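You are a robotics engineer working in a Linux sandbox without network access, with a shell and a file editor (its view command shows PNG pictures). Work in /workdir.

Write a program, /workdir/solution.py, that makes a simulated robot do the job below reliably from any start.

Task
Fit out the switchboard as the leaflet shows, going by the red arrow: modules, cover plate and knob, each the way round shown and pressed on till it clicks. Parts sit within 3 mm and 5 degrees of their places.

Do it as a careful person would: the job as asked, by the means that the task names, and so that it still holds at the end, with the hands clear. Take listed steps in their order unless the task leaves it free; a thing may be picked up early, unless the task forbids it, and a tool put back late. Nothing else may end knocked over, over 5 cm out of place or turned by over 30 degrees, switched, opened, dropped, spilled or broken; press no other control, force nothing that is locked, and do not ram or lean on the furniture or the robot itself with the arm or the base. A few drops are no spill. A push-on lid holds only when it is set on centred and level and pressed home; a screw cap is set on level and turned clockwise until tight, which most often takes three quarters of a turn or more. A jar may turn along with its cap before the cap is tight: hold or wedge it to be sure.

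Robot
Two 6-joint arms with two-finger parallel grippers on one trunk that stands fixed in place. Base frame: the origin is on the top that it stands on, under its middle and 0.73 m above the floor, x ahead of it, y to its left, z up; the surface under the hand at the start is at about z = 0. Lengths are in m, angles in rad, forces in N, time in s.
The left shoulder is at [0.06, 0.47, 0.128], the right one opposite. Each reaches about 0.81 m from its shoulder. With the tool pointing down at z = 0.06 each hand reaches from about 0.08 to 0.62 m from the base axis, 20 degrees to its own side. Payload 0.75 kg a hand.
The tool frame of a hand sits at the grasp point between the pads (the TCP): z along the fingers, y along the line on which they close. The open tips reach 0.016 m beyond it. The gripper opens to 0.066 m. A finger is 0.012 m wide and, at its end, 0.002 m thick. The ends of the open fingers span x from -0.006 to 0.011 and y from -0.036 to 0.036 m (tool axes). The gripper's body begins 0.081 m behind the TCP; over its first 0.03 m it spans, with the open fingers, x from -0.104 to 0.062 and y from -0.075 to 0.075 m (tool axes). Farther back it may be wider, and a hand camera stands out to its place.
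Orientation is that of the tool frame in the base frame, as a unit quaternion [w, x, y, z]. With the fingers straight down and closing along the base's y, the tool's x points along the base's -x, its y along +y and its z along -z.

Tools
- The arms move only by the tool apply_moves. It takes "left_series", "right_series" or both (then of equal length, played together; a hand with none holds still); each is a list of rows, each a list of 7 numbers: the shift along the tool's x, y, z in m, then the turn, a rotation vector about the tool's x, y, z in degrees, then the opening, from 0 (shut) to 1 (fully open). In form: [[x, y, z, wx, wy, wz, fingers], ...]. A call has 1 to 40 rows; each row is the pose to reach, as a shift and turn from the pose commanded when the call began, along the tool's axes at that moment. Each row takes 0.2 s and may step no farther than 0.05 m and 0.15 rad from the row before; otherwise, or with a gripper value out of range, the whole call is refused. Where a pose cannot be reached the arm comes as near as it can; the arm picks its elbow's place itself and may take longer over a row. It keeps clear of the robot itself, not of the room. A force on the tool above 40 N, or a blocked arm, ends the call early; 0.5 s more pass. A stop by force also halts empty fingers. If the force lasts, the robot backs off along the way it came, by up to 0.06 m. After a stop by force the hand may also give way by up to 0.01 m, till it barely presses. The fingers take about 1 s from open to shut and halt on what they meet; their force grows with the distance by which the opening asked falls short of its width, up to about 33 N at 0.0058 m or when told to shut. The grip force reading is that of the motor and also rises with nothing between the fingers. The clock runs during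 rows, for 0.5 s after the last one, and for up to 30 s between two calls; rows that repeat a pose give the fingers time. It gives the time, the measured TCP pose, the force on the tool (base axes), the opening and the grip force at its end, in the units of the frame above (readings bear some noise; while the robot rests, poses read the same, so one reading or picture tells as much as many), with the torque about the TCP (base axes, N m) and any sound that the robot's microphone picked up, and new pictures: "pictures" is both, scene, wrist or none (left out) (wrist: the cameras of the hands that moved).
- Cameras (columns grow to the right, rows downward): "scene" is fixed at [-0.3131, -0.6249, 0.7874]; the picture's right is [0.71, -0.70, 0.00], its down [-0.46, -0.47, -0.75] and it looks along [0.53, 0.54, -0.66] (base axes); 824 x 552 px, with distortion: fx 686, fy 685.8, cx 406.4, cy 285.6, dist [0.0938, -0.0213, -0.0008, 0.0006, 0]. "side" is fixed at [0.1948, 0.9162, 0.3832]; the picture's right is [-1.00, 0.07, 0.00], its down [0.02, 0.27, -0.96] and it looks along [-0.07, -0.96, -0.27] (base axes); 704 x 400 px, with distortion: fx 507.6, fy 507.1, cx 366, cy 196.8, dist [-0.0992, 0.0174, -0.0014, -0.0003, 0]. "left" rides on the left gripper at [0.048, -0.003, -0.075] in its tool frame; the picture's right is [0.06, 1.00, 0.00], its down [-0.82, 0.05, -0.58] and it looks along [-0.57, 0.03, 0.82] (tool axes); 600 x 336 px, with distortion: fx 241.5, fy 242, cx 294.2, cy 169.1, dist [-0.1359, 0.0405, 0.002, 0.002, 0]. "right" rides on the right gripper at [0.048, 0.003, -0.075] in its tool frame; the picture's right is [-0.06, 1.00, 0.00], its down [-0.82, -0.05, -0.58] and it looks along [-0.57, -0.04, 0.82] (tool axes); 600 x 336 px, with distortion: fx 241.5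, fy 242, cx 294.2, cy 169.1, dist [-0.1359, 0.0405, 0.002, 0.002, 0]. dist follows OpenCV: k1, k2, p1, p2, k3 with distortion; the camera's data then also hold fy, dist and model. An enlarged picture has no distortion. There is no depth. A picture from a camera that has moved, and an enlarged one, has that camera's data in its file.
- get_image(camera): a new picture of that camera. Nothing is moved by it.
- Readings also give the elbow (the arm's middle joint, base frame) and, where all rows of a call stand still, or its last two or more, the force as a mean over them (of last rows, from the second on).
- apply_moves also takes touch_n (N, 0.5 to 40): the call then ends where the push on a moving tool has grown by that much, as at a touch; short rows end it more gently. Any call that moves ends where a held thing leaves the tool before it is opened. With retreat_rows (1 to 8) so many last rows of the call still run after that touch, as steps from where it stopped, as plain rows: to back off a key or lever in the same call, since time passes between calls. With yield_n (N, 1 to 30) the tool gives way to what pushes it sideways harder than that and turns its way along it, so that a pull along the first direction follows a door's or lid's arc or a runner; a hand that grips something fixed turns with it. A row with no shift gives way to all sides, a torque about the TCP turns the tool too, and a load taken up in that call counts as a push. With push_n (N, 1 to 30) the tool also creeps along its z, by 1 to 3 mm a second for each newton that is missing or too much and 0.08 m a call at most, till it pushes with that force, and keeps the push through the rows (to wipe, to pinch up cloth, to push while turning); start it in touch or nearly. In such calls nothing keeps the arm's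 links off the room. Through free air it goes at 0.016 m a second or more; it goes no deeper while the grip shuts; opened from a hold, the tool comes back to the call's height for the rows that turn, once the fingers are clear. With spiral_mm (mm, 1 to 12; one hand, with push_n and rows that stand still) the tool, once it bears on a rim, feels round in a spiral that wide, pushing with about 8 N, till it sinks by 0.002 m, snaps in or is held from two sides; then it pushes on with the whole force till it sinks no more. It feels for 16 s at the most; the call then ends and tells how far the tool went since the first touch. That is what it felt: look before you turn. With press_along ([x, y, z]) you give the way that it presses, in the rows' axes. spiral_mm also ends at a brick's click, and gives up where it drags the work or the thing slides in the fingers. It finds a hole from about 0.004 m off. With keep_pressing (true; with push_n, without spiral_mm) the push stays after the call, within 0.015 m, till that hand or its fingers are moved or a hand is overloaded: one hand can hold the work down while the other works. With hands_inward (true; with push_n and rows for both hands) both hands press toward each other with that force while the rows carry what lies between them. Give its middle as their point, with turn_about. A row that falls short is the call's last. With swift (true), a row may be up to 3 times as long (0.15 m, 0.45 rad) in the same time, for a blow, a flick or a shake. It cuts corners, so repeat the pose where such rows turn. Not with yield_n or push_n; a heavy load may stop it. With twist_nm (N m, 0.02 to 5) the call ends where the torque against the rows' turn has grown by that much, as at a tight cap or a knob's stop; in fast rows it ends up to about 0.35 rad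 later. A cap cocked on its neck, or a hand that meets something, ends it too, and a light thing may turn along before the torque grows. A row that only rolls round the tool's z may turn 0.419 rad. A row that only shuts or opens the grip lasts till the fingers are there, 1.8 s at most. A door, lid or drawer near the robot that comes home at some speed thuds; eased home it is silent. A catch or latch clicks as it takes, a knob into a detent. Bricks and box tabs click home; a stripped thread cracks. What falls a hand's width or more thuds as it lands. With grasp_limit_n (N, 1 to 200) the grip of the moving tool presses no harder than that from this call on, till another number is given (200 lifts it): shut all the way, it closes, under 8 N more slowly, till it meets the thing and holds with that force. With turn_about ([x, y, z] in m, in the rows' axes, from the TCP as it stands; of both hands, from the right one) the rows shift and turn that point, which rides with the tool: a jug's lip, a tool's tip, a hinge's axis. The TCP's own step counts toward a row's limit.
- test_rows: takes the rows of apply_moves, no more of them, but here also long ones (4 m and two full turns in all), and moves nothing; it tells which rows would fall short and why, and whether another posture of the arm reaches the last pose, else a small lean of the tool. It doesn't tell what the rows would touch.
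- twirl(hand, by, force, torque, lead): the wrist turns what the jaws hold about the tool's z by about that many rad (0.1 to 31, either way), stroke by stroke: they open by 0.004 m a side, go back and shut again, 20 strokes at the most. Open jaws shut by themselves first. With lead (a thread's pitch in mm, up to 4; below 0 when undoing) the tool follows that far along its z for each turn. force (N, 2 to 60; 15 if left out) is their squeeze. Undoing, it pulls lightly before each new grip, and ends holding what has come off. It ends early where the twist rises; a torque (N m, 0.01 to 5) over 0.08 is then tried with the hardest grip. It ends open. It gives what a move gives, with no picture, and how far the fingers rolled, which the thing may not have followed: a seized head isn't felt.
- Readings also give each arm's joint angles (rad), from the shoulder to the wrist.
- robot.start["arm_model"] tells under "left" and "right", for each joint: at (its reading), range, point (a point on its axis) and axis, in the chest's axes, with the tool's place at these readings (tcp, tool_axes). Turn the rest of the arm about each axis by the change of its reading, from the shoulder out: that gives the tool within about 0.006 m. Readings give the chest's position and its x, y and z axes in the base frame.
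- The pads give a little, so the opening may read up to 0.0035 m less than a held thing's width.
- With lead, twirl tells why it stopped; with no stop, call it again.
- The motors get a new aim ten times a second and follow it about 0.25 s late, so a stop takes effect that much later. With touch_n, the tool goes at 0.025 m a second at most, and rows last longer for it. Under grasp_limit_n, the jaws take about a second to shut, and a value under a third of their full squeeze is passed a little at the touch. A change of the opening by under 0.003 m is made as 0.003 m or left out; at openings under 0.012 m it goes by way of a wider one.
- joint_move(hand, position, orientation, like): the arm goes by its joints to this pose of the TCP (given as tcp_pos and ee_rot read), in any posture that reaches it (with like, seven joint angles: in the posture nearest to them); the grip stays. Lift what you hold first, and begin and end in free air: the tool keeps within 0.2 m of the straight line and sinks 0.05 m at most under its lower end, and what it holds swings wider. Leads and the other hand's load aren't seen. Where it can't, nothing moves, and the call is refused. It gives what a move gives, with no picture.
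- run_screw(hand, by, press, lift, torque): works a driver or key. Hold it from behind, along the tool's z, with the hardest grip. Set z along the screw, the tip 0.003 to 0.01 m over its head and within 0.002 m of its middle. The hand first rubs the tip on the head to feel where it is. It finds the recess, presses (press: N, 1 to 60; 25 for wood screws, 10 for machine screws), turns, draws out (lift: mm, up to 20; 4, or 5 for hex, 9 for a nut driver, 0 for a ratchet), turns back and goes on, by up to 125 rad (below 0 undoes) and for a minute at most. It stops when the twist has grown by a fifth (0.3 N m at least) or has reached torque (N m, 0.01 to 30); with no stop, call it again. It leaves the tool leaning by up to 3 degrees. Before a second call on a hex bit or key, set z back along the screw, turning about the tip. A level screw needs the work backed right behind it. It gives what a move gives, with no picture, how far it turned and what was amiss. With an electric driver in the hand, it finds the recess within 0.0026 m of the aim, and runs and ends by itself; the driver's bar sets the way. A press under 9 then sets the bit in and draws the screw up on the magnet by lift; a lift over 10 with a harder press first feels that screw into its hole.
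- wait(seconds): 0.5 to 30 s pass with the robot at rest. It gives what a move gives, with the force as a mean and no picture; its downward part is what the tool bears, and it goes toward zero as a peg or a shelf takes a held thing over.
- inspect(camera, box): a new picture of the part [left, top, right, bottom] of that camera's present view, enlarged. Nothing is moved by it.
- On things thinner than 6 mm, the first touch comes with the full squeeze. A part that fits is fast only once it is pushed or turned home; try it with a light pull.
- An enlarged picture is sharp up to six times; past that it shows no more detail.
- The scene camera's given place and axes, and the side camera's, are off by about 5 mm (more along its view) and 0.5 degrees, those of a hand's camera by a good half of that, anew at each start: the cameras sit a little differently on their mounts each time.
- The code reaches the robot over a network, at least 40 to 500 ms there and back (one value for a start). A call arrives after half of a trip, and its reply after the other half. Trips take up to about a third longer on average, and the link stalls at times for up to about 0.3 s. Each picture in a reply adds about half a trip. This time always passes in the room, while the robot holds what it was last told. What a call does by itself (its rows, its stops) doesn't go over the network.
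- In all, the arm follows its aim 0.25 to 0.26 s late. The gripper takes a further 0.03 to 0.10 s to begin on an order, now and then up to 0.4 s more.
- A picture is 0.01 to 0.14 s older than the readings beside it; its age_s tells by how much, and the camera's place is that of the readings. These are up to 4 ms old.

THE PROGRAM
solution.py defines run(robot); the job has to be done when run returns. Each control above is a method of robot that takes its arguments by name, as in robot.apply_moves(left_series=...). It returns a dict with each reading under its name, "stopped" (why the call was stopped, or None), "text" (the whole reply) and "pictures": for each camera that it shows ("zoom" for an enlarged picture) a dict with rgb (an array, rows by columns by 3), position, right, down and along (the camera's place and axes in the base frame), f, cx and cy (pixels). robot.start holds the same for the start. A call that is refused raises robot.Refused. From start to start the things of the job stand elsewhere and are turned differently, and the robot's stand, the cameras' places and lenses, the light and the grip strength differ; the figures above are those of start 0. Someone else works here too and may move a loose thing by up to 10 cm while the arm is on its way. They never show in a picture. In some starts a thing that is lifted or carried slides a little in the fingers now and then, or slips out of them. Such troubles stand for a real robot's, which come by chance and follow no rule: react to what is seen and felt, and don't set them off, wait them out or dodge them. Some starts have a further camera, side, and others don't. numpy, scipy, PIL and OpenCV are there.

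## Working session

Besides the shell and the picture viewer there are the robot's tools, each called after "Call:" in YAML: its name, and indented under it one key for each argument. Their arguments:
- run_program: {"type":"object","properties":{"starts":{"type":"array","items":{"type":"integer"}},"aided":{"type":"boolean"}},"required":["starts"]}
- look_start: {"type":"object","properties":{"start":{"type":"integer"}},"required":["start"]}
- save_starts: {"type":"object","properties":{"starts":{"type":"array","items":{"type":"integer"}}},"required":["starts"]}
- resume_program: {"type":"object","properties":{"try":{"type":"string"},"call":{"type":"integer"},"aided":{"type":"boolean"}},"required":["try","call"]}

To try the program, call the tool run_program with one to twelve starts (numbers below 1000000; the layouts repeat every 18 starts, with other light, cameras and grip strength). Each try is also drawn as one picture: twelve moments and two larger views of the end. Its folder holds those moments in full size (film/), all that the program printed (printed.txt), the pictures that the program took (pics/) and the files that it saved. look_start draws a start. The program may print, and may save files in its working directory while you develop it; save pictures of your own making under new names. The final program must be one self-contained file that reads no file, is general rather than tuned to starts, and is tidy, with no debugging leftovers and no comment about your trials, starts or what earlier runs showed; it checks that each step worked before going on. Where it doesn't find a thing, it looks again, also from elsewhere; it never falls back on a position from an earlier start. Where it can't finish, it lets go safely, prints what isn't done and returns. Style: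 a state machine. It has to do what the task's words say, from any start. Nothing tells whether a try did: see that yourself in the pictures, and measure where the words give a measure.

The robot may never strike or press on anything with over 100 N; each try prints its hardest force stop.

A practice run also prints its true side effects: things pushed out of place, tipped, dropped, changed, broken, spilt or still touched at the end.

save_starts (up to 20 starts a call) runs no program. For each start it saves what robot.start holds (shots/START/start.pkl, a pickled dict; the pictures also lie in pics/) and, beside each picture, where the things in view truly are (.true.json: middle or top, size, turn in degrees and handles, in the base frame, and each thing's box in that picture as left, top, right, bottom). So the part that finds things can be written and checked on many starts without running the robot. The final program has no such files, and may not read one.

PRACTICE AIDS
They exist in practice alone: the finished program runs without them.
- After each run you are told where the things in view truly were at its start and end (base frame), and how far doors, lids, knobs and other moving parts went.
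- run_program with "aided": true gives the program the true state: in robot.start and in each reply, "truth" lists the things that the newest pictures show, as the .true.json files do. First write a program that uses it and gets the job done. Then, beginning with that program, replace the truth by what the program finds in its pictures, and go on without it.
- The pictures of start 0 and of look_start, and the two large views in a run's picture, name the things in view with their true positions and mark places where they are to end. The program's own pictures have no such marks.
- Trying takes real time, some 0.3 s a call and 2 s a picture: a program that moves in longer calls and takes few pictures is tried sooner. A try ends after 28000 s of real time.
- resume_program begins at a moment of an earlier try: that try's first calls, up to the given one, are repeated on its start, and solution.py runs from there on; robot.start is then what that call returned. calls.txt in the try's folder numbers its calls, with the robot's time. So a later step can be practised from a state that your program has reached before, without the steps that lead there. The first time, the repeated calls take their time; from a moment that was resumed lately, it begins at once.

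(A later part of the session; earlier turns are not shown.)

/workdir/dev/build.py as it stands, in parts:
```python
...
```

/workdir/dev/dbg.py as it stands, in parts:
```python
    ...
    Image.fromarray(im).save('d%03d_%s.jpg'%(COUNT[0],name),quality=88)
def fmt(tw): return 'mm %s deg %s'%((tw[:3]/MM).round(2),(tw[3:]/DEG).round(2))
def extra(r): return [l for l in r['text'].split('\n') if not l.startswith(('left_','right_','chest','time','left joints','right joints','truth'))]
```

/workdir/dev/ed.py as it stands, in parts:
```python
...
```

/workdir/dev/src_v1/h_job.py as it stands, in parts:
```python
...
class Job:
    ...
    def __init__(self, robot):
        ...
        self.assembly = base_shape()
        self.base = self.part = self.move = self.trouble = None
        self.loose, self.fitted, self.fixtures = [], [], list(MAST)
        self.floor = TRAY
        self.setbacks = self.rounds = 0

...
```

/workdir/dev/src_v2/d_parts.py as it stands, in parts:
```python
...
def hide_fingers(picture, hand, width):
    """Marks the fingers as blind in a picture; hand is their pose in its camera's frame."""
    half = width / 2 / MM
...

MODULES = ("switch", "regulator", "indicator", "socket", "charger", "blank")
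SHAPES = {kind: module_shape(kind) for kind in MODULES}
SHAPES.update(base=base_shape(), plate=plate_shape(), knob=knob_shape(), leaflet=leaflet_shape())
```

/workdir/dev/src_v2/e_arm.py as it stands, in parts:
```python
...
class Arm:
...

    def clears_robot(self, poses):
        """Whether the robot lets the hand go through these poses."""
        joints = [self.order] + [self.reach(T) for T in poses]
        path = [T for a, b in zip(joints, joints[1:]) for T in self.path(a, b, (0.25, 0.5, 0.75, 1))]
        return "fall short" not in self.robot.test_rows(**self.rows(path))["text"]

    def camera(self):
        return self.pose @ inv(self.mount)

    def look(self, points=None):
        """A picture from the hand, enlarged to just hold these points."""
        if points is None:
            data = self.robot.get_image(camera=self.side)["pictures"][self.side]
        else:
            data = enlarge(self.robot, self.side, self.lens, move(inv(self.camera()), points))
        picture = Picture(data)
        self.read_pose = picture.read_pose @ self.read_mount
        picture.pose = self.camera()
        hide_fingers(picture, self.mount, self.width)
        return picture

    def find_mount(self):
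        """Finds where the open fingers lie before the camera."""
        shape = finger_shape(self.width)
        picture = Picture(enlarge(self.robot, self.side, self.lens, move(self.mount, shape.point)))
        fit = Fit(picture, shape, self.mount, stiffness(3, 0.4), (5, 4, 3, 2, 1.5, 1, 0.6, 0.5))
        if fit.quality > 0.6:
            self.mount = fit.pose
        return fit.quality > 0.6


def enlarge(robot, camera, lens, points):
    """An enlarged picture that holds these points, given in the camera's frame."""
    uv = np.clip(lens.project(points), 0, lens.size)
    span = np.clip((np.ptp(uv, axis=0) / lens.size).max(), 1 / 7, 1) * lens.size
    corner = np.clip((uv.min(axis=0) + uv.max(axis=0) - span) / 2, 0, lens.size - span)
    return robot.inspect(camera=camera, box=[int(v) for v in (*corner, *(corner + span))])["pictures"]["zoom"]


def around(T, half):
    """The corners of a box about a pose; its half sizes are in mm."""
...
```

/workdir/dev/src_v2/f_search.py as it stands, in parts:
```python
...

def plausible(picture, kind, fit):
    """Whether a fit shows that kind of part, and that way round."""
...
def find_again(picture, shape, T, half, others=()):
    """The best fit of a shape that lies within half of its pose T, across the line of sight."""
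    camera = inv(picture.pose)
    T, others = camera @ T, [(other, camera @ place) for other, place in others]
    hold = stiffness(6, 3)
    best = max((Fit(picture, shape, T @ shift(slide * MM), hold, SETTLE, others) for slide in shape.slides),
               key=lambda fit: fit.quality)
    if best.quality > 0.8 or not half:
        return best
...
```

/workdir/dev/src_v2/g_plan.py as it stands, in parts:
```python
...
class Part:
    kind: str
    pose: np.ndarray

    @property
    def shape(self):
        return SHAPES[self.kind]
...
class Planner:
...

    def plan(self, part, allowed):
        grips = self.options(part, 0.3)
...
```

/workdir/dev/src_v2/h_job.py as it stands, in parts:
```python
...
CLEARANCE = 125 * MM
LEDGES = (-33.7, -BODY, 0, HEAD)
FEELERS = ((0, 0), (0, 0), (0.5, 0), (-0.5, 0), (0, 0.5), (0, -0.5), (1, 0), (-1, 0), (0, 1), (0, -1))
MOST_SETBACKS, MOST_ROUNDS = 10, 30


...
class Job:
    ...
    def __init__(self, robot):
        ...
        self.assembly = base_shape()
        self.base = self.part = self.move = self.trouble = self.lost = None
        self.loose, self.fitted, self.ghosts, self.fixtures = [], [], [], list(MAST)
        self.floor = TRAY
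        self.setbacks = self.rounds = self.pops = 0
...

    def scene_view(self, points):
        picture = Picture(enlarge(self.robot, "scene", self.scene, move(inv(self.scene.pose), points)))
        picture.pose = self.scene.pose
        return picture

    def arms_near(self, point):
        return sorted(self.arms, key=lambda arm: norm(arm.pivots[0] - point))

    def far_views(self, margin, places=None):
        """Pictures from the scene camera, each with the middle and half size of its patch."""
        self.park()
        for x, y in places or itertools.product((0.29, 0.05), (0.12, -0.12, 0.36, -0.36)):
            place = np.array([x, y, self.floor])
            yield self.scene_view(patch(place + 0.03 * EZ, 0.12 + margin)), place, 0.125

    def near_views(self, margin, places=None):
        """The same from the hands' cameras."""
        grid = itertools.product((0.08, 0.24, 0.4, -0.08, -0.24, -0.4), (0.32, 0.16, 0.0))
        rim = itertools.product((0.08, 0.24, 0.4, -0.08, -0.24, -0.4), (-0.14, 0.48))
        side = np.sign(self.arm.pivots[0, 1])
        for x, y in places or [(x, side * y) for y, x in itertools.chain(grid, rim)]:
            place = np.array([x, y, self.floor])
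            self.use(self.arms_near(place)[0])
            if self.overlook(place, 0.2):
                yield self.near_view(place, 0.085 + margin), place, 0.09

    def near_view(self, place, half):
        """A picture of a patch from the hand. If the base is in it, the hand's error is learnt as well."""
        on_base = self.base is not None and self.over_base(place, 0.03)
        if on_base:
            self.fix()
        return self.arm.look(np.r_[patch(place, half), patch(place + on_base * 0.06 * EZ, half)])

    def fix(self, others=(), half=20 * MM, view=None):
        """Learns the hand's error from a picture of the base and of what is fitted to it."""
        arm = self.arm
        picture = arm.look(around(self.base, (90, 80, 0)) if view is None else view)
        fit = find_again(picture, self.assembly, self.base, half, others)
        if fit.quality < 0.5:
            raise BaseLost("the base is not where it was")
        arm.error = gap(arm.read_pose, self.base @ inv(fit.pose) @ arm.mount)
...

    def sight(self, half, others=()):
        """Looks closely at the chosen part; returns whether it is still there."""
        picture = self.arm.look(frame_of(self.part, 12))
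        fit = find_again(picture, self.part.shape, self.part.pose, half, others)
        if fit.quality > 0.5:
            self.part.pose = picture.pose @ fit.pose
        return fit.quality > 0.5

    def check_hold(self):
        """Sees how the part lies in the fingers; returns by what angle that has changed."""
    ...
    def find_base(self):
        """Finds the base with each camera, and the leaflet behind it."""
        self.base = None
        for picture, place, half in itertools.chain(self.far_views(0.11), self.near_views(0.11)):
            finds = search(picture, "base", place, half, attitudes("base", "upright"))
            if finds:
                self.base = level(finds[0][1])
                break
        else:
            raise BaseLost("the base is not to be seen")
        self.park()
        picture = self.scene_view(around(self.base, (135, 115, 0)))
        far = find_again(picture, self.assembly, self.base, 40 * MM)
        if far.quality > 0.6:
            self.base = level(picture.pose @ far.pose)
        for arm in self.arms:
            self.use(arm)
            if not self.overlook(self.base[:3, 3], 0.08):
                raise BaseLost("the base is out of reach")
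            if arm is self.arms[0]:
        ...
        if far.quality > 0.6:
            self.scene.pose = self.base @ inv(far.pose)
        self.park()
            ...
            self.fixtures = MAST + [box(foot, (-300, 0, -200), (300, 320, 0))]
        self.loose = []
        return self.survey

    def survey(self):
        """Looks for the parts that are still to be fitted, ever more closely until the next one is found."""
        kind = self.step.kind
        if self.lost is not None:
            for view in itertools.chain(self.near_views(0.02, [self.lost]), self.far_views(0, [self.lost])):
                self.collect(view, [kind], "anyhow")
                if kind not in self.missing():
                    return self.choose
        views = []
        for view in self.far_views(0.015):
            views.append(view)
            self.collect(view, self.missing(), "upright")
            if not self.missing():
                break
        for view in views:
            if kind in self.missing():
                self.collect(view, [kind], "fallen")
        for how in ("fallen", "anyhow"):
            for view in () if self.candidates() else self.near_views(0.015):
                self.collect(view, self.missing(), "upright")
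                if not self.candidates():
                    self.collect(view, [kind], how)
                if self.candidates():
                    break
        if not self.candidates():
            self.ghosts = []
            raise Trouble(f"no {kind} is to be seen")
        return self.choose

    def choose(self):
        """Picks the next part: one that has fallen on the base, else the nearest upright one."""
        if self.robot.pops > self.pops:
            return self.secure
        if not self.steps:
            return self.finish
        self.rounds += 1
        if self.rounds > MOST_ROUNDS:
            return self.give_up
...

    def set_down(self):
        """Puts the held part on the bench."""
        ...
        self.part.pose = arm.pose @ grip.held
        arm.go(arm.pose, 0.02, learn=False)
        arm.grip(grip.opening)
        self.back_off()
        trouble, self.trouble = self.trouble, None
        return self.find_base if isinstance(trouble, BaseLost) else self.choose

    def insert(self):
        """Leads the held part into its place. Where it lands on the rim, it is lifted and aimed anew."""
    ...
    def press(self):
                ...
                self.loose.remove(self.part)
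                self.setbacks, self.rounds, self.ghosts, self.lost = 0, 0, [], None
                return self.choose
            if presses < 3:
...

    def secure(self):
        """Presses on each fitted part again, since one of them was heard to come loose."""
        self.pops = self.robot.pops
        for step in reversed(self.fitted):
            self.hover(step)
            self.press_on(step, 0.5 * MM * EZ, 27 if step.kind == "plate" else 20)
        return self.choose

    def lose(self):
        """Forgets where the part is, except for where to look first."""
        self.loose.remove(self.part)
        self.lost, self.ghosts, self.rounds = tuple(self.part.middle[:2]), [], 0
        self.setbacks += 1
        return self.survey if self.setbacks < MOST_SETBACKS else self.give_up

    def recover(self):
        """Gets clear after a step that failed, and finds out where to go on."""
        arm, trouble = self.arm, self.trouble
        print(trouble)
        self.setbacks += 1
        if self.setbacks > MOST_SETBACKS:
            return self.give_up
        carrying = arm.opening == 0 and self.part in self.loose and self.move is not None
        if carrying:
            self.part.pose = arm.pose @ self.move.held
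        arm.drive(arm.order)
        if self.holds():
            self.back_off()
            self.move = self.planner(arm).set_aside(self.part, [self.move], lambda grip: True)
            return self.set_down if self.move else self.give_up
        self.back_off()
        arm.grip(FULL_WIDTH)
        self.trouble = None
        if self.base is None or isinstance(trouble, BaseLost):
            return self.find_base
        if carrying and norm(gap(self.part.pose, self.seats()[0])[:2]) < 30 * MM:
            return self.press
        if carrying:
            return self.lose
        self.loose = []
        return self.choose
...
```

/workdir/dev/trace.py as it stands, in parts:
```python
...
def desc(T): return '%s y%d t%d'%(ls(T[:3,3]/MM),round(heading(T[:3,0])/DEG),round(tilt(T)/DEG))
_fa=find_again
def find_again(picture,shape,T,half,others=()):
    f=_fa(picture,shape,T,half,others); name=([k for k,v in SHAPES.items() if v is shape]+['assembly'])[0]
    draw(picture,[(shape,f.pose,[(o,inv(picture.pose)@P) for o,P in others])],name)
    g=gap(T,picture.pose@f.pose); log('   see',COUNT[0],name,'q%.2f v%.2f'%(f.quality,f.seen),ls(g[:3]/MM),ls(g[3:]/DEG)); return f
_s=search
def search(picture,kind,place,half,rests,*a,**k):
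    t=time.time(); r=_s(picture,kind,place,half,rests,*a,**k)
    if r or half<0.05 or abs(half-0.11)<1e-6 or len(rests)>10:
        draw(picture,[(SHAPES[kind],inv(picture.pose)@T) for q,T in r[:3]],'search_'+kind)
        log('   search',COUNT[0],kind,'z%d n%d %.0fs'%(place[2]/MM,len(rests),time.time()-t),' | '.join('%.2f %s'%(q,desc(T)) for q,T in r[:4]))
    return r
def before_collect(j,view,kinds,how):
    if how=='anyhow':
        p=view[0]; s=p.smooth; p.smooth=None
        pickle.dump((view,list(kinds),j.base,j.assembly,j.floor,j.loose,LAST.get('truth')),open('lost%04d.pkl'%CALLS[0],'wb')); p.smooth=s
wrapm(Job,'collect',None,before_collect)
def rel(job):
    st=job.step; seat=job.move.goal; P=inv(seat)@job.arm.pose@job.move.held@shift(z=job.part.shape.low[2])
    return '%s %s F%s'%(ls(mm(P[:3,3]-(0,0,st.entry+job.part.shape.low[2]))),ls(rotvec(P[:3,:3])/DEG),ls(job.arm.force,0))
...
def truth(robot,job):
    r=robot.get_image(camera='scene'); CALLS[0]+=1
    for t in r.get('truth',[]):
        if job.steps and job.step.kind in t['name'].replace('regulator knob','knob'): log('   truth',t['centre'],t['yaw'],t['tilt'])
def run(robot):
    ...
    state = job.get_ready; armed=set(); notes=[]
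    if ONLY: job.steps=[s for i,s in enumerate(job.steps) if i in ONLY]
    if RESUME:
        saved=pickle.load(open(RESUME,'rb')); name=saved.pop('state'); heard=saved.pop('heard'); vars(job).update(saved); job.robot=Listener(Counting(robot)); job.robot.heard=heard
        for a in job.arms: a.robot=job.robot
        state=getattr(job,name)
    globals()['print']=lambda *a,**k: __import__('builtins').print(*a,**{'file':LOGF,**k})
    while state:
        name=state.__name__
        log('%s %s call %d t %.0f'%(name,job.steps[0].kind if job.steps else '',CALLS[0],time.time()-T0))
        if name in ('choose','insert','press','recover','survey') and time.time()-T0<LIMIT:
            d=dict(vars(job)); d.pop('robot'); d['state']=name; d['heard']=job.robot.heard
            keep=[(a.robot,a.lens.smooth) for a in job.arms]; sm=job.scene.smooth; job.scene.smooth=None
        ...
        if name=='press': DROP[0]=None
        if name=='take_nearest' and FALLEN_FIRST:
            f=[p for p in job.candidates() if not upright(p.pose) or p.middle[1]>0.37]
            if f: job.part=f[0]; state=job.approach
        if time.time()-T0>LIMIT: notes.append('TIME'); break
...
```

```bash
cd /workdir/dev; cat > /tmp/e1.py <<'EOF'
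from ed import *
between('f','def plausible(',None,'''def plausible(pictures, kind, fit, others):
    """Whether a fit shows that kind of part, and that way round."""
    if fit.seen < 0.55 or fit.quality < 0.55:
        return False
    if kind in ("plate", "base"):
        return fit.quality > 0.62
    if not upright(fit.pose) or len(pictures) > 1:
        return fit.quality > 0.6 and np.mean([shading(picture, kind, fit.pose, others) for picture in pictures]) > 0.75
    if kind != "blank":
        return (fit.share("mark") or 0) > 0.55
    colours = pictures[0].colours(move(fit.pose, np.mgrid[-7:8:2, -18:19:2, 0:1].reshape(3, -1).T * MM))
    levels, tint = colours.mean(axis=1) + 10, colours.mean(axis=0) + 10
    return levels.min() > 0.68 * levels.max() and tint.min() > 0.7 * tint.max()


def shading(picture, kind, T, others):
    """The share of a part's faces that look as they should: without colour, the body dark and the head light."""
    shape, eye = SHAPES[kind], move(inv(T), picture.eye)
    grid = np.mgrid[-2:3, -2:3, -2:3].reshape(3, -1).T * 0.35
    colours = []
    for low, high in shape.boxes[:2]:
        shares = np.concatenate([np.where(axis, np.sign(eye - low), grid)[grid @ axis == 0] for axis in np.eye(3)
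                                 if abs(unit(eye - (low + high) / 2) @ axis) > 0.25])
        points = (low + high) / 2 + shares * (high - low) / 2
        points = move(T, points[~hidden(eye, points, [] if kind == "knob" else shape.boxes)])
        colours.append(picture.colours(points[picture.clear(points, others)]) + 10)
    both = np.concatenate(colours)
    if len(both) < 8:
        return 0.75
    good, levels = both.min(axis=1) > 0.6 * both.max(axis=1), both.mean(axis=1)
    if kind in ("charger", "knob"):
        good &= levels < 130
    elif min(map(len, colours)) > 4:
        head, body = (np.median(shades.mean(axis=1)) for shades in colours)
        good &= np.r_[levels[:len(colours[0])] > 1.3 * body, levels[len(colours[0]):] < head / 1.3]
    return float(good.mean())


def ranged(plans, eye, shape, T):
    """The score and pose of a shape at that distance along an eye's ray at which it suits all plans best."""
    shifts = np.outer(np.arange(-30, 31, 2) * MM, (T[:3, 3] - eye) / (T[2, 3] - eye[2]))
    scores = np.mean([plan.scores(shape, T, shifts) for plan in plans], axis=0)
    return scores.max(), moved(T, shifts[scores.argmax()])


def search(pictures, kind, place, half, rests, count=3, taken=(), others=()):
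    """Fits of such parts that rest within half of a place and not at the taken points, best first.

    With several pictures the parts may also lie higher or lower than the place.
    """
    shape = SHAPES[kind]
    step = 1.5 * MM if shape.reach < 0.05 else 3 * MM
    yaws = np.linspace(0, 2 * np.pi, 4 * max(8, int(0.5 * min(shape.reach, 0.11) / step)), endpoint=False)
    plane = shift(place[0], place[1], resting(shape, np.eye(4), place)[2, 3])
    plans = [Plan(picture, plane, half + 1.6 * shape.reach + 0.03 * (len(pictures) > 1), step) for picture in pictures]
    finds = []
    for rest, plan in itertools.product(rests, plans):
        poses = [resting(shape, spin(EZ, yaw) @ rest, place) for yaw in yaws]
        for score, T in plan.sweep(shape, poses, half, count, taken):
            finds.append(ranged(plans, plan.eye, shape, T) if len(plans) > 1 else (score, T))
    finds.sort(key=lambda find: -find[0])
    loose = len(rests) > 1 or kind == "plate"
    hold = stiffness(8, 15) if loose else stiffness((8, 8, 4), 2)
    fits = [Fit(pictures, shape, T, hold, (step / MM * 3,) * 2 * loose + SETTLE, others, 200)
            for _, T in finds[:count + len(rests) // 2]]
    turns = [spin(EZ, turn) for turn in np.linspace(0, 2 * np.pi, LOOKALIKES.get(kind, 1), endpoint=False)]
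    fits = [best_fit(Fit(pictures, shape, fit.pose @ turn, hold, SETTLE[2:], others, 200) for turn in turns)
            for fit in fits if fit.quality > 0.4]
    return sorted((fit for fit in fits if plausible(pictures, kind, fit, others)), key=lambda fit: -fit.quality)


def find_again(picture, shape, T, half, others=()):
    """The best fit of a shape that lies within half of its pose T, across the line of sight."""
    hold = stiffness(6, 3)
    best = best_fit(Fit([picture], shape, T @ shift(slide * MM), hold, SETTLE, others) for slide in shape.slides)
    if best.quality > 0.8 or not half:
        return best
    middle, axes = move(T, shape.middle), picture.pose[:3, :3]
    facing = pose(rot(np.cross(axes[:, 2], unit(middle - picture.eye))) @ axes, middle)
    step = 1.2 * MM if shape.reach < 0.05 else 2.5 * MM
    plan = Plan(picture, facing, half + 1.6 * shape.reach, step)
    poses = [T @ spin(EZ, k * 2 * step / shape.reach) for k in range(-3, 4)]
    return best_fit([best] + [Fit([picture], shape, found, hold, SETTLE, others)
                              for _, found in plan.sweep(shape, poses, half, 3)])


def find_leaflet(picture, base):
    """The leaflet's pose; it stands behind the board and leans back. None if it is not seen."""
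    shape = SHAPES["leaflet"]
    feet = [base @ shift(0, y, -DECK_HEIGHT * MM) @ spin(EX, LEAFLET_SLOPE) for y in np.arange(0.12, 0.3, 0.02)]
    plan = Plan(picture, feet[len(feet) // 2], 0.55, 4 * MM)
    fits = [Fit([picture], shape, T, stiffness((20, 20, 3), (1, 1, 3)), (10, 7, 5, 4, 3))
            for foot in feet for _, T in plan.sweep(shape, [foot], 0.08, 1)]
    fits = [fit for fit in fits if fit.quality > 0.6]
    return best_fit(fits).pose if fits else None
''')
sub('d','''"""Marks the fingers as blind in a picture; hand is their pose in its camera's frame."""''','''"""Marks the fingers of a hand as blind in a picture from its camera."""''')
sub('d','''MODULES = ("switch", "regulator", "indicator", "socket", "charger", "blank")
SHAPES = {kind: module_shape(kind) for kind in MODULES}''','''SHAPES = {kind: module_shape(kind) for kind, *_ in slots()}''')
between('e','    def clears_robot','def around','''    def clears_robot(self, poses):
        """Whether the robot lets the hand go through these poses."""
        joints = [self.order] + [self.posture(T) for T in poses]
        if any(posture is None for posture in joints):
            return False
        path = [T for a, b in zip(joints, joints[1:]) for T in self.path(a, b, (0.25, 0.5, 0.75, 1))]
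        return "fall short" not in self.robot.test_rows(**self.rows(path))["text"]

    def look(self, points, at_fingers=False):
        """A picture from the hand, enlarged to just hold these points."""
        self.lens.pose = self.pose @ inv(self.mount)
        picture = enlarge(self.robot, self.side, self.lens, points)
        self.read_pose = picture.read_pose @ self.read_mount
        picture.pose = self.pose @ inv(self.mount)
        if not at_fingers:
            hide_fingers(picture, self.pose, self.width)
        return picture

    def find_mount(self):
        """Finds where the open fingers lie before the camera."""
        shape = finger_shape(self.width)
        picture = self.look(move(self.pose, shape.point), at_fingers=True)
        fit = Fit([picture], shape, self.pose, stiffness(3, 0.4), (5, 4, 3, 2, 1.5, 1, 0.6, 0.5))
        if fit.quality > 0.6:
            self.mount = inv(picture.pose) @ fit.pose
        return fit.quality > 0.6


def enlarge(robot, camera, lens, points):
    """An enlarged picture that holds these points; lens is a whole picture from the camera's present pose."""
    uv = np.clip(lens.project(points), 0, lens.size)
    span = np.clip((np.ptp(uv, axis=0) / lens.size).max(), 1 / 7, 1) * lens.size
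    corner = np.clip((uv.min(axis=0) + uv.max(axis=0) - span) / 2, 0, lens.size - span)
    return Picture(robot.inspect(camera=camera, box=[int(v) for v in (*corner, *(corner + span))])["pictures"]["zoom"])


''')
sub('g','''    kind: str
    pose: np.ndarray

    @property
    def shape''','''    """A loose part. It is perched if it has fallen on the base or against it."""
    kind: str
    pose: np.ndarray
    perched: bool = False

    @property
    def shape''')
EOF
python3 /tmp/e1.py 2>&1 || (cp /tmp/e1.py ./e1.py && python3 e1.py; rm e1.py); grep -n "zoom" /workdir/src/*.py | head; ls /workdir/runs/018_start0/pics | head -5; cat /workdir/runs/018_start0/pics/$(ls /workdir/runs/018_start0/pics | grep json | sed -n 20p) | head -c 700
```

```text
Traceback (most recent call last):
  File "/tmp/e1.py", line 1, in <module>
    from ed import *
ModuleNotFoundError: No module named 'ed'
/workdir/src/e_arm.py:251:    return Picture(robot.inspect(camera=camera, box=[int(v) for v in (*corner, *(corner + span))])["pictures"]["zoom"])
000_left.json
000_left.png
000_right.json
000_right.png
000_scene.json
{"position": [-0.3131, -0.6249, 0.7874], "right": [0.7117, -0.7024, 0.0], "down": [-0.461, -0.4671, -0.7545], "along": [0.53, 0.537, -0.6563], "f": 1785.3, "cx": 270.9, "cy": -135.4, "age_s": 0.057}
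```

```bash
cd /workdir/dev; cat > e2.py <<'EOF'
from ed import *
sub('h','''LEDGES = (-33.7, -BODY, 0, HEAD)
''','')
sub('h','''MOST_SETBACKS, MOST_ROUNDS = 10, 30
''','''FAR_PATCHES = list(itertools.product((0.29, 0.05), (0.12, -0.12, 0.36, -0.36)))
NEAR_PATCHES = [(x, y) for xs in ((0.32, 0.16, 0.0), (0.48, -0.14)) for y in (0.08, 0.24, 0.4) for x in xs] + [
    (x, 0.56) for x in (0.16, 0.32, 0.48)]
MOST_SETBACKS, MOST_ROUNDS = 10, 40
''')
sub('h','''        self.base = self.part = self.move = self.trouble = self.lost = None
        self.loose, self.fitted, self.ghosts, self.fixtures = [], [], [], list(MAST)
''','''        self.base = self.part = self.move = self.trouble = None
        self.loose, self.fitted, self.ghosts, self.agenda, self.fixtures = [], [], [], [], list(MAST)
''')
between('h','    def scene_view','    def sight(','''    def scene_view(self, points):
        picture = enlarge(self.robot, "scene", self.scene, points)
        picture.pose = self.scene.pose
        return picture

    def arms_near(self, point):
        return sorted(self.arms, key=lambda arm: norm(arm.pivots[0] - point))

    def far_view(self, place, half):
        """A picture of a patch from the scene camera."""
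        self.park()
        return self.scene_view(patch(place + 0.03 * EZ, half))

    def near_view(self, place, half):
        """A picture of a patch from the nearer hand, or None if that can't get over it."""
        self.use(self.arms_near(place)[0])
        return self.hand_view(place, half) if self.overlook(place, 0.2) else None

    def hand_view(self, place, half):
        """A picture of a patch from where the hand is. If the base is in it, the hand's error is learnt as well."""
        on_base = self.base is not None and self.over_base(place, 0.03)
        if on_base:
            self.fix()
        return self.arm.look(np.r_[patch(place, half), patch(place + on_base * 0.06 * EZ, half)])

    def base_views(self):
        """Pictures of the base and its surroundings from all sides."""
        view, middle = around(self.base @ shift(z=-0.02), (150, 130, 35)), self.base[:3, 3]
        hiding = [(SHAPES["plate"], self.seats()[0])] * (self.step.kind == "plate")
        self.park()
        pictures = [self.scene_view(around(self.base @ shift(z=-0.02), (180, 160, 35)))]
        for yaw in np.sign(self.arm.pivots[0, 1]) * np.pi * np.array([-1, -0.5, 0]):
            if self.overlook(middle, 0.13, [yaw], 0.09):
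                with contextlib.suppress(BaseLost):
                    self.fix(hiding)
                    pictures.append(self.arm.look(view))
        return pictures

    def fix(self, others=(), half=20 * MM, view=None):
        """Learns the hand's error from a picture of the base and of what is fitted to it."""
        arm = self.arm
        picture = arm.look(around(self.base, (90, 80, 0)) if view is None else view)
        fit = find_again(picture, self.assembly, self.base, half, others)
        if fit.quality < 0.5:
            raise BaseLost("the base is not where it was")
        arm.error = gap(arm.read_pose, self.base @ inv(fit.pose) @ arm.pose)

    def find(self, pictures, kind, place, half, rests, count, without=None):
        """The parts of a kind in a patch that are not known yet, best first."""
        taken = [part.middle for part in self.loose if part is not without and part.kind != "plate"] + self.ghosts
        pictures = [picture.without(self.assembly, self.base) for picture in pictures]
        fits = search(pictures, kind, place, half, rests, count, taken * (kind != "plate"),
                      [(self.assembly, self.base)])
        return [Part(kind, fit.pose) for fit in fits]

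    def note(self, parts):
        """Adds these parts to the loose ones, as far as they are missing and lie where nothing else is known."""
        for part in parts:
            known = [other.middle for other in self.loose if "plate" not in (part.kind, other.kind)] + self.ghosts
            if part.kind in self.missing() and all(norm(part.middle - point) > 20 * MM for point in known):
                self.loose.append(part)

    def scan(self, view, spot, half, how):
        """Looks in a patch for all the missing parts that stand upright, and for the next one in that attitude."""
        place = np.r_[spot, self.floor]
        picture = view(place, half + 0.015)
        wanted = [(kind, "upright") for kind in sorted(self.missing(), key=lambda kind: kind == "blank")]
        for kind, attitude in wanted + [(self.step.kind, how)] * (how != "upright"):
            if picture is not None and kind in self.missing():
                self.note(self.find([picture], kind, place + 12 * MM * EZ * (kind == "plate"), half,
                                    attitudes(kind, attitude), 6 if attitude == "upright" else 2))

    def scan_base(self, first):
        """Looks for the next part on the base and against it, beginning at a spot."""
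        pictures, kind = self.base_views(), self.step.kind
        grid = move(self.base, [(x, y, 0) for x in (-0.18, -0.06, 0.06, 0.18) for y in (-0.12, 0, 0.12)])[:, :2]
        for spot in [first, *sorted(grid, key=lambda spot: norm(spot - first))]:
            on_deck = self.over_base(np.r_[spot, 0], -0.02)
            place = np.r_[spot, self.base[2, 3] if on_deck else self.floor + 15 * MM]
            for part in self.find(pictures, kind, place, 0.065, attitudes(kind, "anyhow"), 2):
                part.perched = self.over_base(part.middle, 0.02)
                self.note([part])
            if kind not in self.missing():
                return

    def plan_search(self, dropped=None):
        """Lists where and how to look for parts: first where one was dropped, and the cheap ways before the others."""
        side = np.sign(self.arm.pivots[0, 1])
        near = [(x, way * y) for way in (side, -side) for x, y in NEAR_PATCHES]
        at_base = dropped is not None and self.over_base(dropped, 0.05)
        agenda = [(self.scan, self.far_view, spot, 0.125, how) for how in ("upright", "fallen") for spot in FAR_PATCHES]
        agenda.insert(0 if at_base else len(agenda), (self.scan_base, (dropped if at_base else self.base[:3, 3])[:2]))
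        if dropped is not None:
            near.sort(key=lambda spot: norm(spot - dropped[:2]))
            agenda[at_base:at_base] = [(self.scan, view, dropped[:2], 0.11, how) for how in ("fallen", "anyhow")
                                       for view in (self.near_view, self.far_view)]
        self.agenda = agenda + [(self.scan, self.near_view, spot, 0.09, how)
                                for how in ("fallen", "anyhow") for spot in near]

''')
between('h','    def sight(','    def check_hold','''    def sight(self, half, others=()):
        """Looks closely at the chosen part; returns whether it is still there."""
        fit = find_again(self.arm.look(frame_of(self.part, 12)), self.part.shape, self.part.pose, half, others)
        if fit.quality > 0.5:
            self.part.pose = fit.pose
        return fit.quality > 0.5

''')
sub('h','''        camera = inv(picture.pose)
        hold = stiffness((1.5, 1.5, 4), 2, camera[:3, :3])
        fit = max((Fit(picture, shape, camera @ moved(seat, z * MM * EZ), hold, SETTLE,
                       [(self.assembly, camera @ self.base)]) for z in (0, 4, 9)), key=lambda fit: fit.quality)
        off, mark = gap(seat, picture.pose @ fit.pose), fit.share("mark")
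''','''        fit = best_fit(Fit([picture], shape, moved(seat, z * MM * EZ), stiffness((1.5, 1.5, 4), 2), SETTLE,
                           [(self.assembly, self.base)]) for z in (0, 4, 9))
        off, mark = gap(seat, fit.pose), fit.share("mark")
''')
between('h','        self.base = None\n        for picture, place','        for arm in self.arms:\n            self.use(arm)','''        self.base = None
        views = [(self.far_view, spot, 0.125) for spot in FAR_PATCHES] + [
            (self.near_view, (x, way * y), 0.09) for x, y in NEAR_PATCHES[:9] for way in (1, -1)]
        for view, spot, half in views:
            place = np.r_[spot, self.floor]
            picture = view(place, half + 0.105)
            fits = picture and search([picture], "base", place, half, attitudes("base", "upright"))
            if fits:
                self.base = level(fits[0].pose)
                break
        else:
            raise BaseLost("the base is not to be seen")
        self.park()
        far = find_again(self.scene_view(around(self.base, (135, 115, 0))), self.assembly, self.base, 40 * MM)
        if far.quality > 0.6:
            self.base = level(far.pose)
''')
sub('h','self.scene.pose = self.base @ inv(far.pose)','self.scene.pose = self.base @ inv(far.pose) @ self.scene.pose')
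between('h','''        self.loose = []
        return self.survey''','    def set_down','''        self.loose = []
        self.plan_search()
        while self.missing() and self.agenda[0][-1] == "upright":
            self.survey()
        return self.choose

    def survey(self):
        """Takes the next look that is on the agenda."""
        look, *where = self.agenda.pop(0)
        look(*where)
        return self.choose

    def choose(self):
        """Picks the next part, once all of its kind are found: one that has fallen on the base, else the nearest."""
        if self.robot.pops > self.pops:
            return self.secure
        if not self.steps:
            return self.finish
        if self.step.kind in self.missing() and self.agenda:
            return self.survey
        if not self.candidates():
            self.ghosts, self.setbacks = [], self.setbacks + 3
            self.plan_search()
            raise Trouble(f"no {self.step.kind} is to be seen")
        self.rounds += 1
        self.part = min(self.candidates(), key=lambda part: (
            not part.perched, not upright(part.pose), norm(part.middle - self.base[:3, 3])))
        return self.approach if self.rounds < MOST_ROUNDS else self.give_up

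    def approach(self):
        """Looks at the part from close by, and all around if it is not there."""
        part, arms = self.part, self.arms_near(self.part.middle)
        plans = ((arm, self.planner(arm).plan(part, lambda grip: True)) for arm in arms)
        arm, plan = next(((arm, plan) for arm, plan in plans if plan), (arms[0], None))
        self.use(arm)
        if part.perched:
            return self.grasp
        yaws = [heading((part.pose @ inv(plan.held))[:3, 1]) - np.pi / 2] if plan else []
        standing = tilt(part.pose) < 5 * DEG
        rests = attitudes(part.kind, "upright") if standing else [part.pose] + attitudes(part.kind, "fallen")
        for height, half in ((0.065 + part.shape.reach / 4, 0.03), (0.2, 0.11)):
            if self.overlook(part.middle, height, yaws, part.shape.reach):
                place = np.r_[part.middle[:2], part.ground]
                picture = self.hand_view(place, half + part.shape.reach)
                finds = self.find([picture], part.kind, place, half, rests, 4 if standing else 2, part)
                if finds:
                    part.pose = finds[0].pose
                    return self.grasp if half < 0.1 else self.choose
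        self.loose.remove(part)
        self.ghosts += [part.middle] * (not standing)
        return self.choose

    def grasp(self):
        """Takes the part, in a way that lets it be seated or, failing that, be turned on the bench."""
        arm, part = self.arm, self.part

        def trued():
            return level(part.pose) if tilt(part.pose) < 4 * DEG and not part.perched else part.pose

        def hand(grip, back=0.0):
            return trued() @ inv(grip.held) @ shift(z=-back)

        def allowed(grip):
            return arm.clears_robot(self.route(arm.pose, hand(grip, 0.04)) + [hand(grip)])

        grip = self.planner(arm).plan(Part(part.kind, trued()), allowed)
        if grip is None:
            raise Trouble(f"there is no way to take the {part.kind}")
        arm.opening, planned = grip.opening, hand(grip)
        self.travel(hand(grip, 0.04))
        for back in (0.04, 0.02):
            arm.settle(hand(grip, back), 3 * MM)
            if not self.sight(12 * MM, [(self.assembly, self.base)]):
                return self.lose if part.perched else self.choose
            change = gap(planned, hand(grip))
            if norm(change[:3]) > 20 * MM or norm(change[3:]) > 12 * DEG or arm.posture(hand(grip)) is None:
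                return self.choose
        arm.settle(hand(grip), 1.2 * MM, 0.04)
        if norm(gap(arm.pose, hand(grip))[:3]) > 3.5 * MM:
            raise Trouble(f"the fingers do not get to the {part.kind}")
        arm.grip(0)
        self.move = grip
        if abs(arm.width + 1 * MM - grip.width) > 4 * MM:
            arm.grip(grip.opening)
            raise Trouble(f"the fingers missed the {part.kind}")
        arm.lift(20 * MM, 0.04)
        self.check_hold()
        part.perched = False
        return self.insert if grip.seats else self.set_down

''')
between('h','    def set_down','    def insert','''    def let_go(self, opening):
        arm = self.arm
        arm.go(arm.pose, 0.02, learn=False)
        self.part.pose = arm.pose @ self.move.held
        arm.grip(opening)
        self.move = None

    def set_down(self):
        """Puts the held part on the bench."""
        arm, grip = self.arm, self.move

        def hand(height):
            return moved(grip.goal, height * MM * EZ) @ inv(grip.held)

        self.travel(hand(25), 0.15)
        if self.holds():
            with contextlib.suppress(Trouble):
                self.check_hold()
        if not self.holds():
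            raise Trouble(f"the {self.part.kind} is not in the fingers")
        arm.settle(hand(8), 2 * MM)
        for height in (0, -3, -6, -9):
            arm.go(hand(height), 0.02, 2, learn=False)
            if arm.pose[2, 3] - hand(height)[2, 3] > 3 * MM:
                break
        self.let_go(grip.opening)
        self.back_off()
        return self.resume

''')
sub('h','''        arm.go(arm.pose, 0.02, learn=False)
        part.pose = arm.pose @ grip.held
        arm.grip(grip.width + (4 if part.kind == "plate" else 7) * MM)
''','''        self.let_go(grip.width + (4 if part.kind == "plate" else 7) * MM)
''')
sub('h','''                self.setbacks, self.rounds, self.ghosts, self.lost = 0, 0, [], None
''','''                self.part, self.setbacks, self.rounds, self.ghosts = None, 0, 0, []
                self.plan_search()
''')
between('h','    def secure',None,'''    def secure(self):
        """Presses on each fitted part again, since one of them was heard to come loose."""
        pops = self.robot.pops
        for step in reversed(self.fitted):
            self.hover(step)
            self.press_on(step, 0.5 * MM * EZ, 27 if step.kind == "plate" else 20)
        self.pops = pops
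        return self.choose

    def lose(self):
        """Forgets where the part is, except for where to look first."""
        self.loose.remove(self.part)
        self.plan_search(self.part.middle)
        self.part, self.ghosts, self.setbacks = None, [], self.setbacks + 1
        return self.resume

    def recover(self):
        """Gets clear after a step that failed, and finds out where to go on."""
        arm, grip, part = self.arm, self.move, self.part
        self.setbacks += 1
        if self.setbacks > MOST_SETBACKS + 5:
            return self.stop
        if grip:
            part.pose = arm.pose @ grip.held
        arm.drive(arm.order)
        self.back_off()
        if grip and self.holds():
            self.move = self.planner(arm).set_aside(part, [grip], lambda grip: True) or self.planner(arm).lay_down(grip)
            return self.set_down
        self.move = None
        arm.grip(FULL_WIDTH)
        if part is None or part not in self.loose or isinstance(self.trouble, BaseLost):
            return self.resume
        if upright(part.pose) and norm(gap(part.pose, self.seats()[0])[:2]) < 30 * MM and (grip or not part.perched):
            return self.press
        return self.lose if grip or part.perched else self.resume

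    def resume(self):
        """Goes on with empty hands."""
        trouble, self.trouble = self.trouble, None
        if self.setbacks > MOST_SETBACKS:
            return self.give_up
        if self.base is None:
            return self.get_ready
        return self.find_base if isinstance(trouble, BaseLost) else self.choose

    def give_up(self):
        self.setbacks = max(self.setbacks, MOST_SETBACKS + 1)
        return self.finish

    def finish(self):
        self.arm.opening = FULL_WIDTH
        self.park()
        return self.stop

    def stop(self):
        if self.steps:
            print("not done:", ", ".join(step.kind for step in self.steps))


def run(robot):
    job = Job(robot)
    state = job.get_ready
    while state:
        try:
            state = state()
        except (Trouble, robot.Refused) as trouble:
            print(trouble)
            job.trouble, state = trouble, job.recover
''')
sub('a','import copy\n','import contextlib\nimport copy\n')
sub('g','''    def plan(self, part, allowed):''','''    def lay_down(self, part, grip):
        """A move to the bench with the hand upright, in whatever way the part then comes to lie."""
        place = np.r_[self.arm.pivots[0, :2] + (0.3, 0), self.table]
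        goal = resting(part.shape, pose(DOWN) @ grip.held, place)
        return Move(grip.held, grip.width, grip.opening, goal, False)

    def plan(self, part, allowed):''')
sub('h','''            self.move = self.planner(arm).set_aside(part, [grip], lambda grip: True) or self.planner(arm).lay_down(grip)
''','''            planner = self.planner(arm)
            self.move = planner.set_aside(part, [grip], lambda grip: True) or planner.lay_down(part, grip)
''')
# dev
sub('/workdir/dev/dbg.py',"def fmt(","def fmt(")
T='/workdir/dev/trace.py'
between(T,'_fa=find_again','def rel(job)','''_fa=find_again
def find_again(picture,shape,T,half,others=()):
    f=_fa(picture,shape,T,half,others); name=([k for k,v in SHAPES.items() if v is shape]+['assembly'])[0]
    draw(picture,[(shape,f.pose,others)],name)
    g=gap(T,f.pose); log('   see',COUNT[0],name,'q%.2f v%.2f'%(f.quality,f.seen),ls(g[:3]/MM),ls(g[3:]/DEG)); return f
_s=search
def search(pictures,kind,place,half,rests,count=3,taken=(),others=()):
    t=time.time(); r=_s(pictures,kind,place,half,rests,count,taken,others)
    if r or half<0.05 or len(pictures)>1:
        for picture in pictures if r or len(pictures)==1 else (): draw(picture,[(SHAPES[kind],f.pose,others) for f in r[:3 if len(rests)==1 else 1]],'search_'+kind)
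        log('   search',COUNT[0],kind,ls(place/MM,0),'p%d n%d %.0fs'%(len(pictures),len(rests),time.time()-t),' | '.join('%.2f %s'%(f.quality,desc(f.pose)) for f in r[:4 if len(rests)==1 else 2]))
    return r
def after_views(j,pictures,b):
    ps=[copy.copy(p) for p in pictures]
    for p in ps: p.smooth=None; p.blind=p.blind.astype(np.uint8)
    truth(j.robot.robot.r,j)
    pickle.dump((ps,j.step.kind,j.base,j.assembly,j.floor,j.loose,LAST.get('all')),open('lost%04d.pkl'%CALLS[0],'wb'))
wrapm(Job,'base_views',after_views)
''')
sub(T,"    for t in r.get('truth',[]):\n        if job.steps and job.step.kind in t['name'].replace('regulator knob','knob'): log('   truth',t['centre'],t['yaw'],t['tilt'])",
"    LAST['all']=r.get('truth')\n    log('   truth',*['%s y%d t%d'%(ls(np.array(t['centre'])/MM,0),t['yaw'],t['tilt']) for t in r.get('truth',[]) if job.steps and job.step.kind in t['name'].replace('regulator knob','knob') and 'board' not in t['name']])")
sub(T,"if name in ('choose','insert','press','recover','survey') and","if name in ('approach','insert','press','recover') and")
sub(T,"d.pop('robot');","d.pop('robot'); d['agenda']=[];")
sub(T,"        state=getattr(job,name)\n","        state=getattr(job,name); job.plan_search()\n")
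between(T,"        if name=='take_nearest'","        if time.time()-T0>LIMIT","")
sub(T,"        log('%s %s call","        if name not in('choose','survey','resume'): log('%s %s call")
EOF
python3 e2.py; rm e2.py; cd ..; python3 dev/build.py a-h dbg.py trace.py "DROPS={'*':0.6}" 'DROP_AT=(2,9)' LIMIT=1700; python3 - <<'EOF'
import json,glob
t=json.load(open(sorted(glob.glob('/workdir/shots/0/pics/*scene.true.json')+glob.glob('/workdir/shots/0/*scene.true.json'))[0]))
print([x['name'] for x in (t if isinstance(t,list) else t['things'])])
EOF
```

```text
['switchboard base', 'white switch module', 'white switch module', 'white switch module', 'white switch module', 'red indicator module', 'grey blank module', 'white socket module', 'black charger module', 'cream regulator module', 'gold cover plate', 'black regulator knob']
```

```bash
cd /workdir/dev; cat > e3.py <<'EOF'
from ed import *
T='/workdir/dev/trace.py'
sub(T,"    if ONLY: job.steps=[s for i,s in enumerate(job.steps) if i in ONLY]\n","    only=ONLY[RNG.integers(len(ONLY))] if ONLY and isinstance(ONLY[0],tuple) else ONLY\n")
sub(T,"        name=state.__name__\n","        name=state.__name__\n        if only and name=='choose': job.steps=[s for i,s in enumerate(job.steps) if i in only]; only=None\n")
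EOF
python3 e3.py; rm e3.py; cd ..; python3 dev/build.py a-h dbg.py trace.py 'ONLY=(4,9,10)' LIMIT=900
```

```text
(no output)
```

Call:
run_program:
  starts: [6,9,13]
  aided: true

```text
start 6: the program crashed; ended at 293 s after 196 calls; force stops 0; side effects: none; picture: runs/019_start6/film.png
truly, at the start (base frame, m): switchboard base middle [0.184, 0.005, 0.032], turned -90.0 degrees; white switch module middle [0.314, 0.185, 0.021], turned -90.0 degrees; white switch module middle [0.314, 0.245, 0.021], turned -90.0 degrees; white switch module middle [0.229, 0.185, 0.021], turned -90.0 degrees; white switch module middle [0.229, 0.245, 0.021], turned -90.0 degrees; red indicator module middle [0.314, 0.305, 0.021], turned -90.0 degrees; grey blank module middle [0.229, 0.305, 0.019], turned -90.0 degrees; white socket module middle [0.139, 0.26, 0.019], turned -90.0 degrees; black charger module middle [0.109, -0.18, 0.019], turned -90.0 degrees; cream regulator module middle [0.139, 0.18, 0.025], turned -90.0 degrees; gold cover plate middle [0.264, -0.245, 0.021], turned -90.0 degrees; black regulator knob middle [-0.053, -0.207, 0.008], turned 56.0 degrees
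truly, at the end (base frame, m): switchboard base middle [0.184, 0.005, 0.032], turned -90.0 degrees; white switch module middle [0.314, 0.185, 0.021], turned -90.0 degrees; white switch module middle [0.314, 0.245, 0.021], turned -90.0 degrees; white switch module middle [0.229, 0.185, 0.021], turned -90.0 degrees; white switch module middle [0.229, 0.245, 0.021], turned -90.0 degrees; red indicator module middle [0.314, 0.305, 0.021], turned -90.0 degrees; grey blank module middle [0.229, 0.305, 0.019], turned -90.0 degrees; white socket module middle [0.139, 0.26, 0.019], turned -90.0 degrees; black charger module middle [0.109, -0.18, 0.019], turned -90.0 degrees; cream regulator module middle [0.221, -0.04, 0.063], turned -90.0 degrees; gold cover plate middle [0.183, 0.002, 0.065], turned -90.0 degrees; black regulator knob middle [-0.053, -0.207, 0.008], turned 56.0 degrees; green parts tray middle [0.214, 0.0, 0.008], turned -90.0 degrees; switchboard leaflet middle [0.481, 0.0, 0.133], turned -90.0 degrees
Traceback (most recent call last):
  File "solution.py", line 1903, in run
    state = state()
  File "solution.py", line 1721, in lose
    self.plan_search(self.part.middle)
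    ~~~~~~~~~~~~~~~~^^^^^^^^^^^^^^^^^^
  File "solution.py", line 1419, in plan_search
    agenda[at_base:at_base] = [(self.scan, view, dropped[:2], 0.11, how) for how in ("fallen", "anyhow")
    ~~~~~~^^^^^^^^^^^^^^^^^
TypeError: slice indices must be integers or None or have an __index__ method

start 9: the program ran to its end; ended at 428 s after 251 calls; force stops 0; side effects: none; picture: runs/019_start9/film.png
truly, at the start (base frame, m): switchboard base middle [0.184, 0.005, 0.032], turned -90.0 degrees; white switch module middle [0.341, 0.196, 0.016], turned 140.0 degrees; white switch module middle [0.314, 0.245, 0.021], turned -90.0 degrees; white switch module middle [0.229, 0.185, 0.021], turned -90.0 degrees; white switch module middle [0.229, 0.245, 0.021], turned -90.0 degrees; red indicator module middle [0.314, 0.305, 0.021], turned -90.0 degrees; grey blank module middle [0.229, 0.305, 0.019], turned -90.0 degrees; white socket module middle [0.139, 0.26, 0.019], turned -90.0 degrees; black charger module middle [0.109, -0.18, 0.019], turned -90.0 degrees; cream regulator module middle [0.139, 0.18, 0.025], turned -90.0 degrees; gold cover plate middle [0.264, -0.245, 0.021], turned -90.0 degrees; black regulator knob middle [0.008, -0.239, 0.008], turned 46.0 degrees
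truly, at the end (base frame, m): switchboard base middle [0.184, 0.005, 0.032], turned -90.0 degrees; white switch module middle [0.341, 0.197, 0.016], turned 140.0 degrees; white switch module middle [0.314, 0.245, 0.021], turned -90.0 degrees; white switch module middle [0.229, 0.185, 0.021], turned -90.0 degrees; white switch module middle [0.229, 0.245, 0.021], turned -90.0 degrees; red indicator module middle [0.314, 0.305, 0.021], turned -90.0 degrees; grey blank module middle [0.229, 0.305, 0.019], turned -90.0 degrees; white socket module middle [0.139, 0.26, 0.019], turned -90.0 degrees; black charger module middle [0.109, -0.18, 0.019], turned -90.0 degrees; cream regulator module middle [0.221, -0.04, 0.063], turned -89.0 degrees; gold cover plate middle [0.184, 0.005, 0.065], turned -91.0 degrees; black regulator knob middle [0.221, -0.04, 0.08], turned -90.0 degrees
real 297 s left 0 {'heard': 3, 'snap': 3} []

start 13: the program ran to its end; ended at 523 s after 339 calls; force stops 0; side effects: none; picture: runs/019_start13/film.png
truly, at the start (base frame, m): switchboard base middle [0.184, 0.005, 0.032], turned -90.0 degrees; white switch module middle [0.314, 0.185, 0.021], turned -90.0 degrees; white switch module middle [0.314, 0.245, 0.021], turned -90.0 degrees; white switch module middle [0.229, 0.185, 0.021], turned -90.0 degrees; white switch module middle [0.229, 0.245, 0.021], turned -90.0 degrees; red indicator module middle [0.314, 0.305, 0.021], turned -90.0 degrees; grey blank module middle [0.229, 0.305, 0.019], turned -90.0 degrees; white socket module middle [0.139, 0.26, 0.019], turned -90.0 degrees; black charger module middle [0.109, -0.18, 0.019], turned -90.0 degrees; cream regulator module middle [0.139, 0.18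, 0.025], turned -90.0 degrees; gold cover plate middle [0.264, -0.245, 0.021], turned -90.0 degrees; black regulator knob middle [0.109, -0.265, 0.012], turned -90.0 degrees
truly, at the end (base frame, m): switchboard base middle [0.184, 0.005, 0.032], turned -90.0 degrees; white switch module middle [0.314, 0.185, 0.021], turned -90.0 degrees; white switch module middle [0.314, 0.245, 0.021], turned -90.0 degrees; white switch module middle [0.229, 0.185, 0.021], turned -90.0 degrees; white switch module middle [0.229, 0.245, 0.021], turned -90.0 degrees; red indicator module middle [0.314, 0.305, 0.021], turned -90.0 degrees; grey blank module middle [0.229, 0.305, 0.019], turned -90.0 degrees; white socket module middle [0.139, 0.26, 0.019], turned -90.0 degrees; black charger module middle [0.109, -0.18, 0.019], turned -90.0 degrees; cream regulator module middle [0.221, -0.04, 0.063], turned -89.0 degrees; gold cover plate middle [0.184, 0.005, 0.065], turned -90.0 degrees; black regulator knob middle [0.221, -0.04, 0.08], turned -94.0 degrees
real 478 s left 0 {'heard': 3, 'snap': 3} []
```

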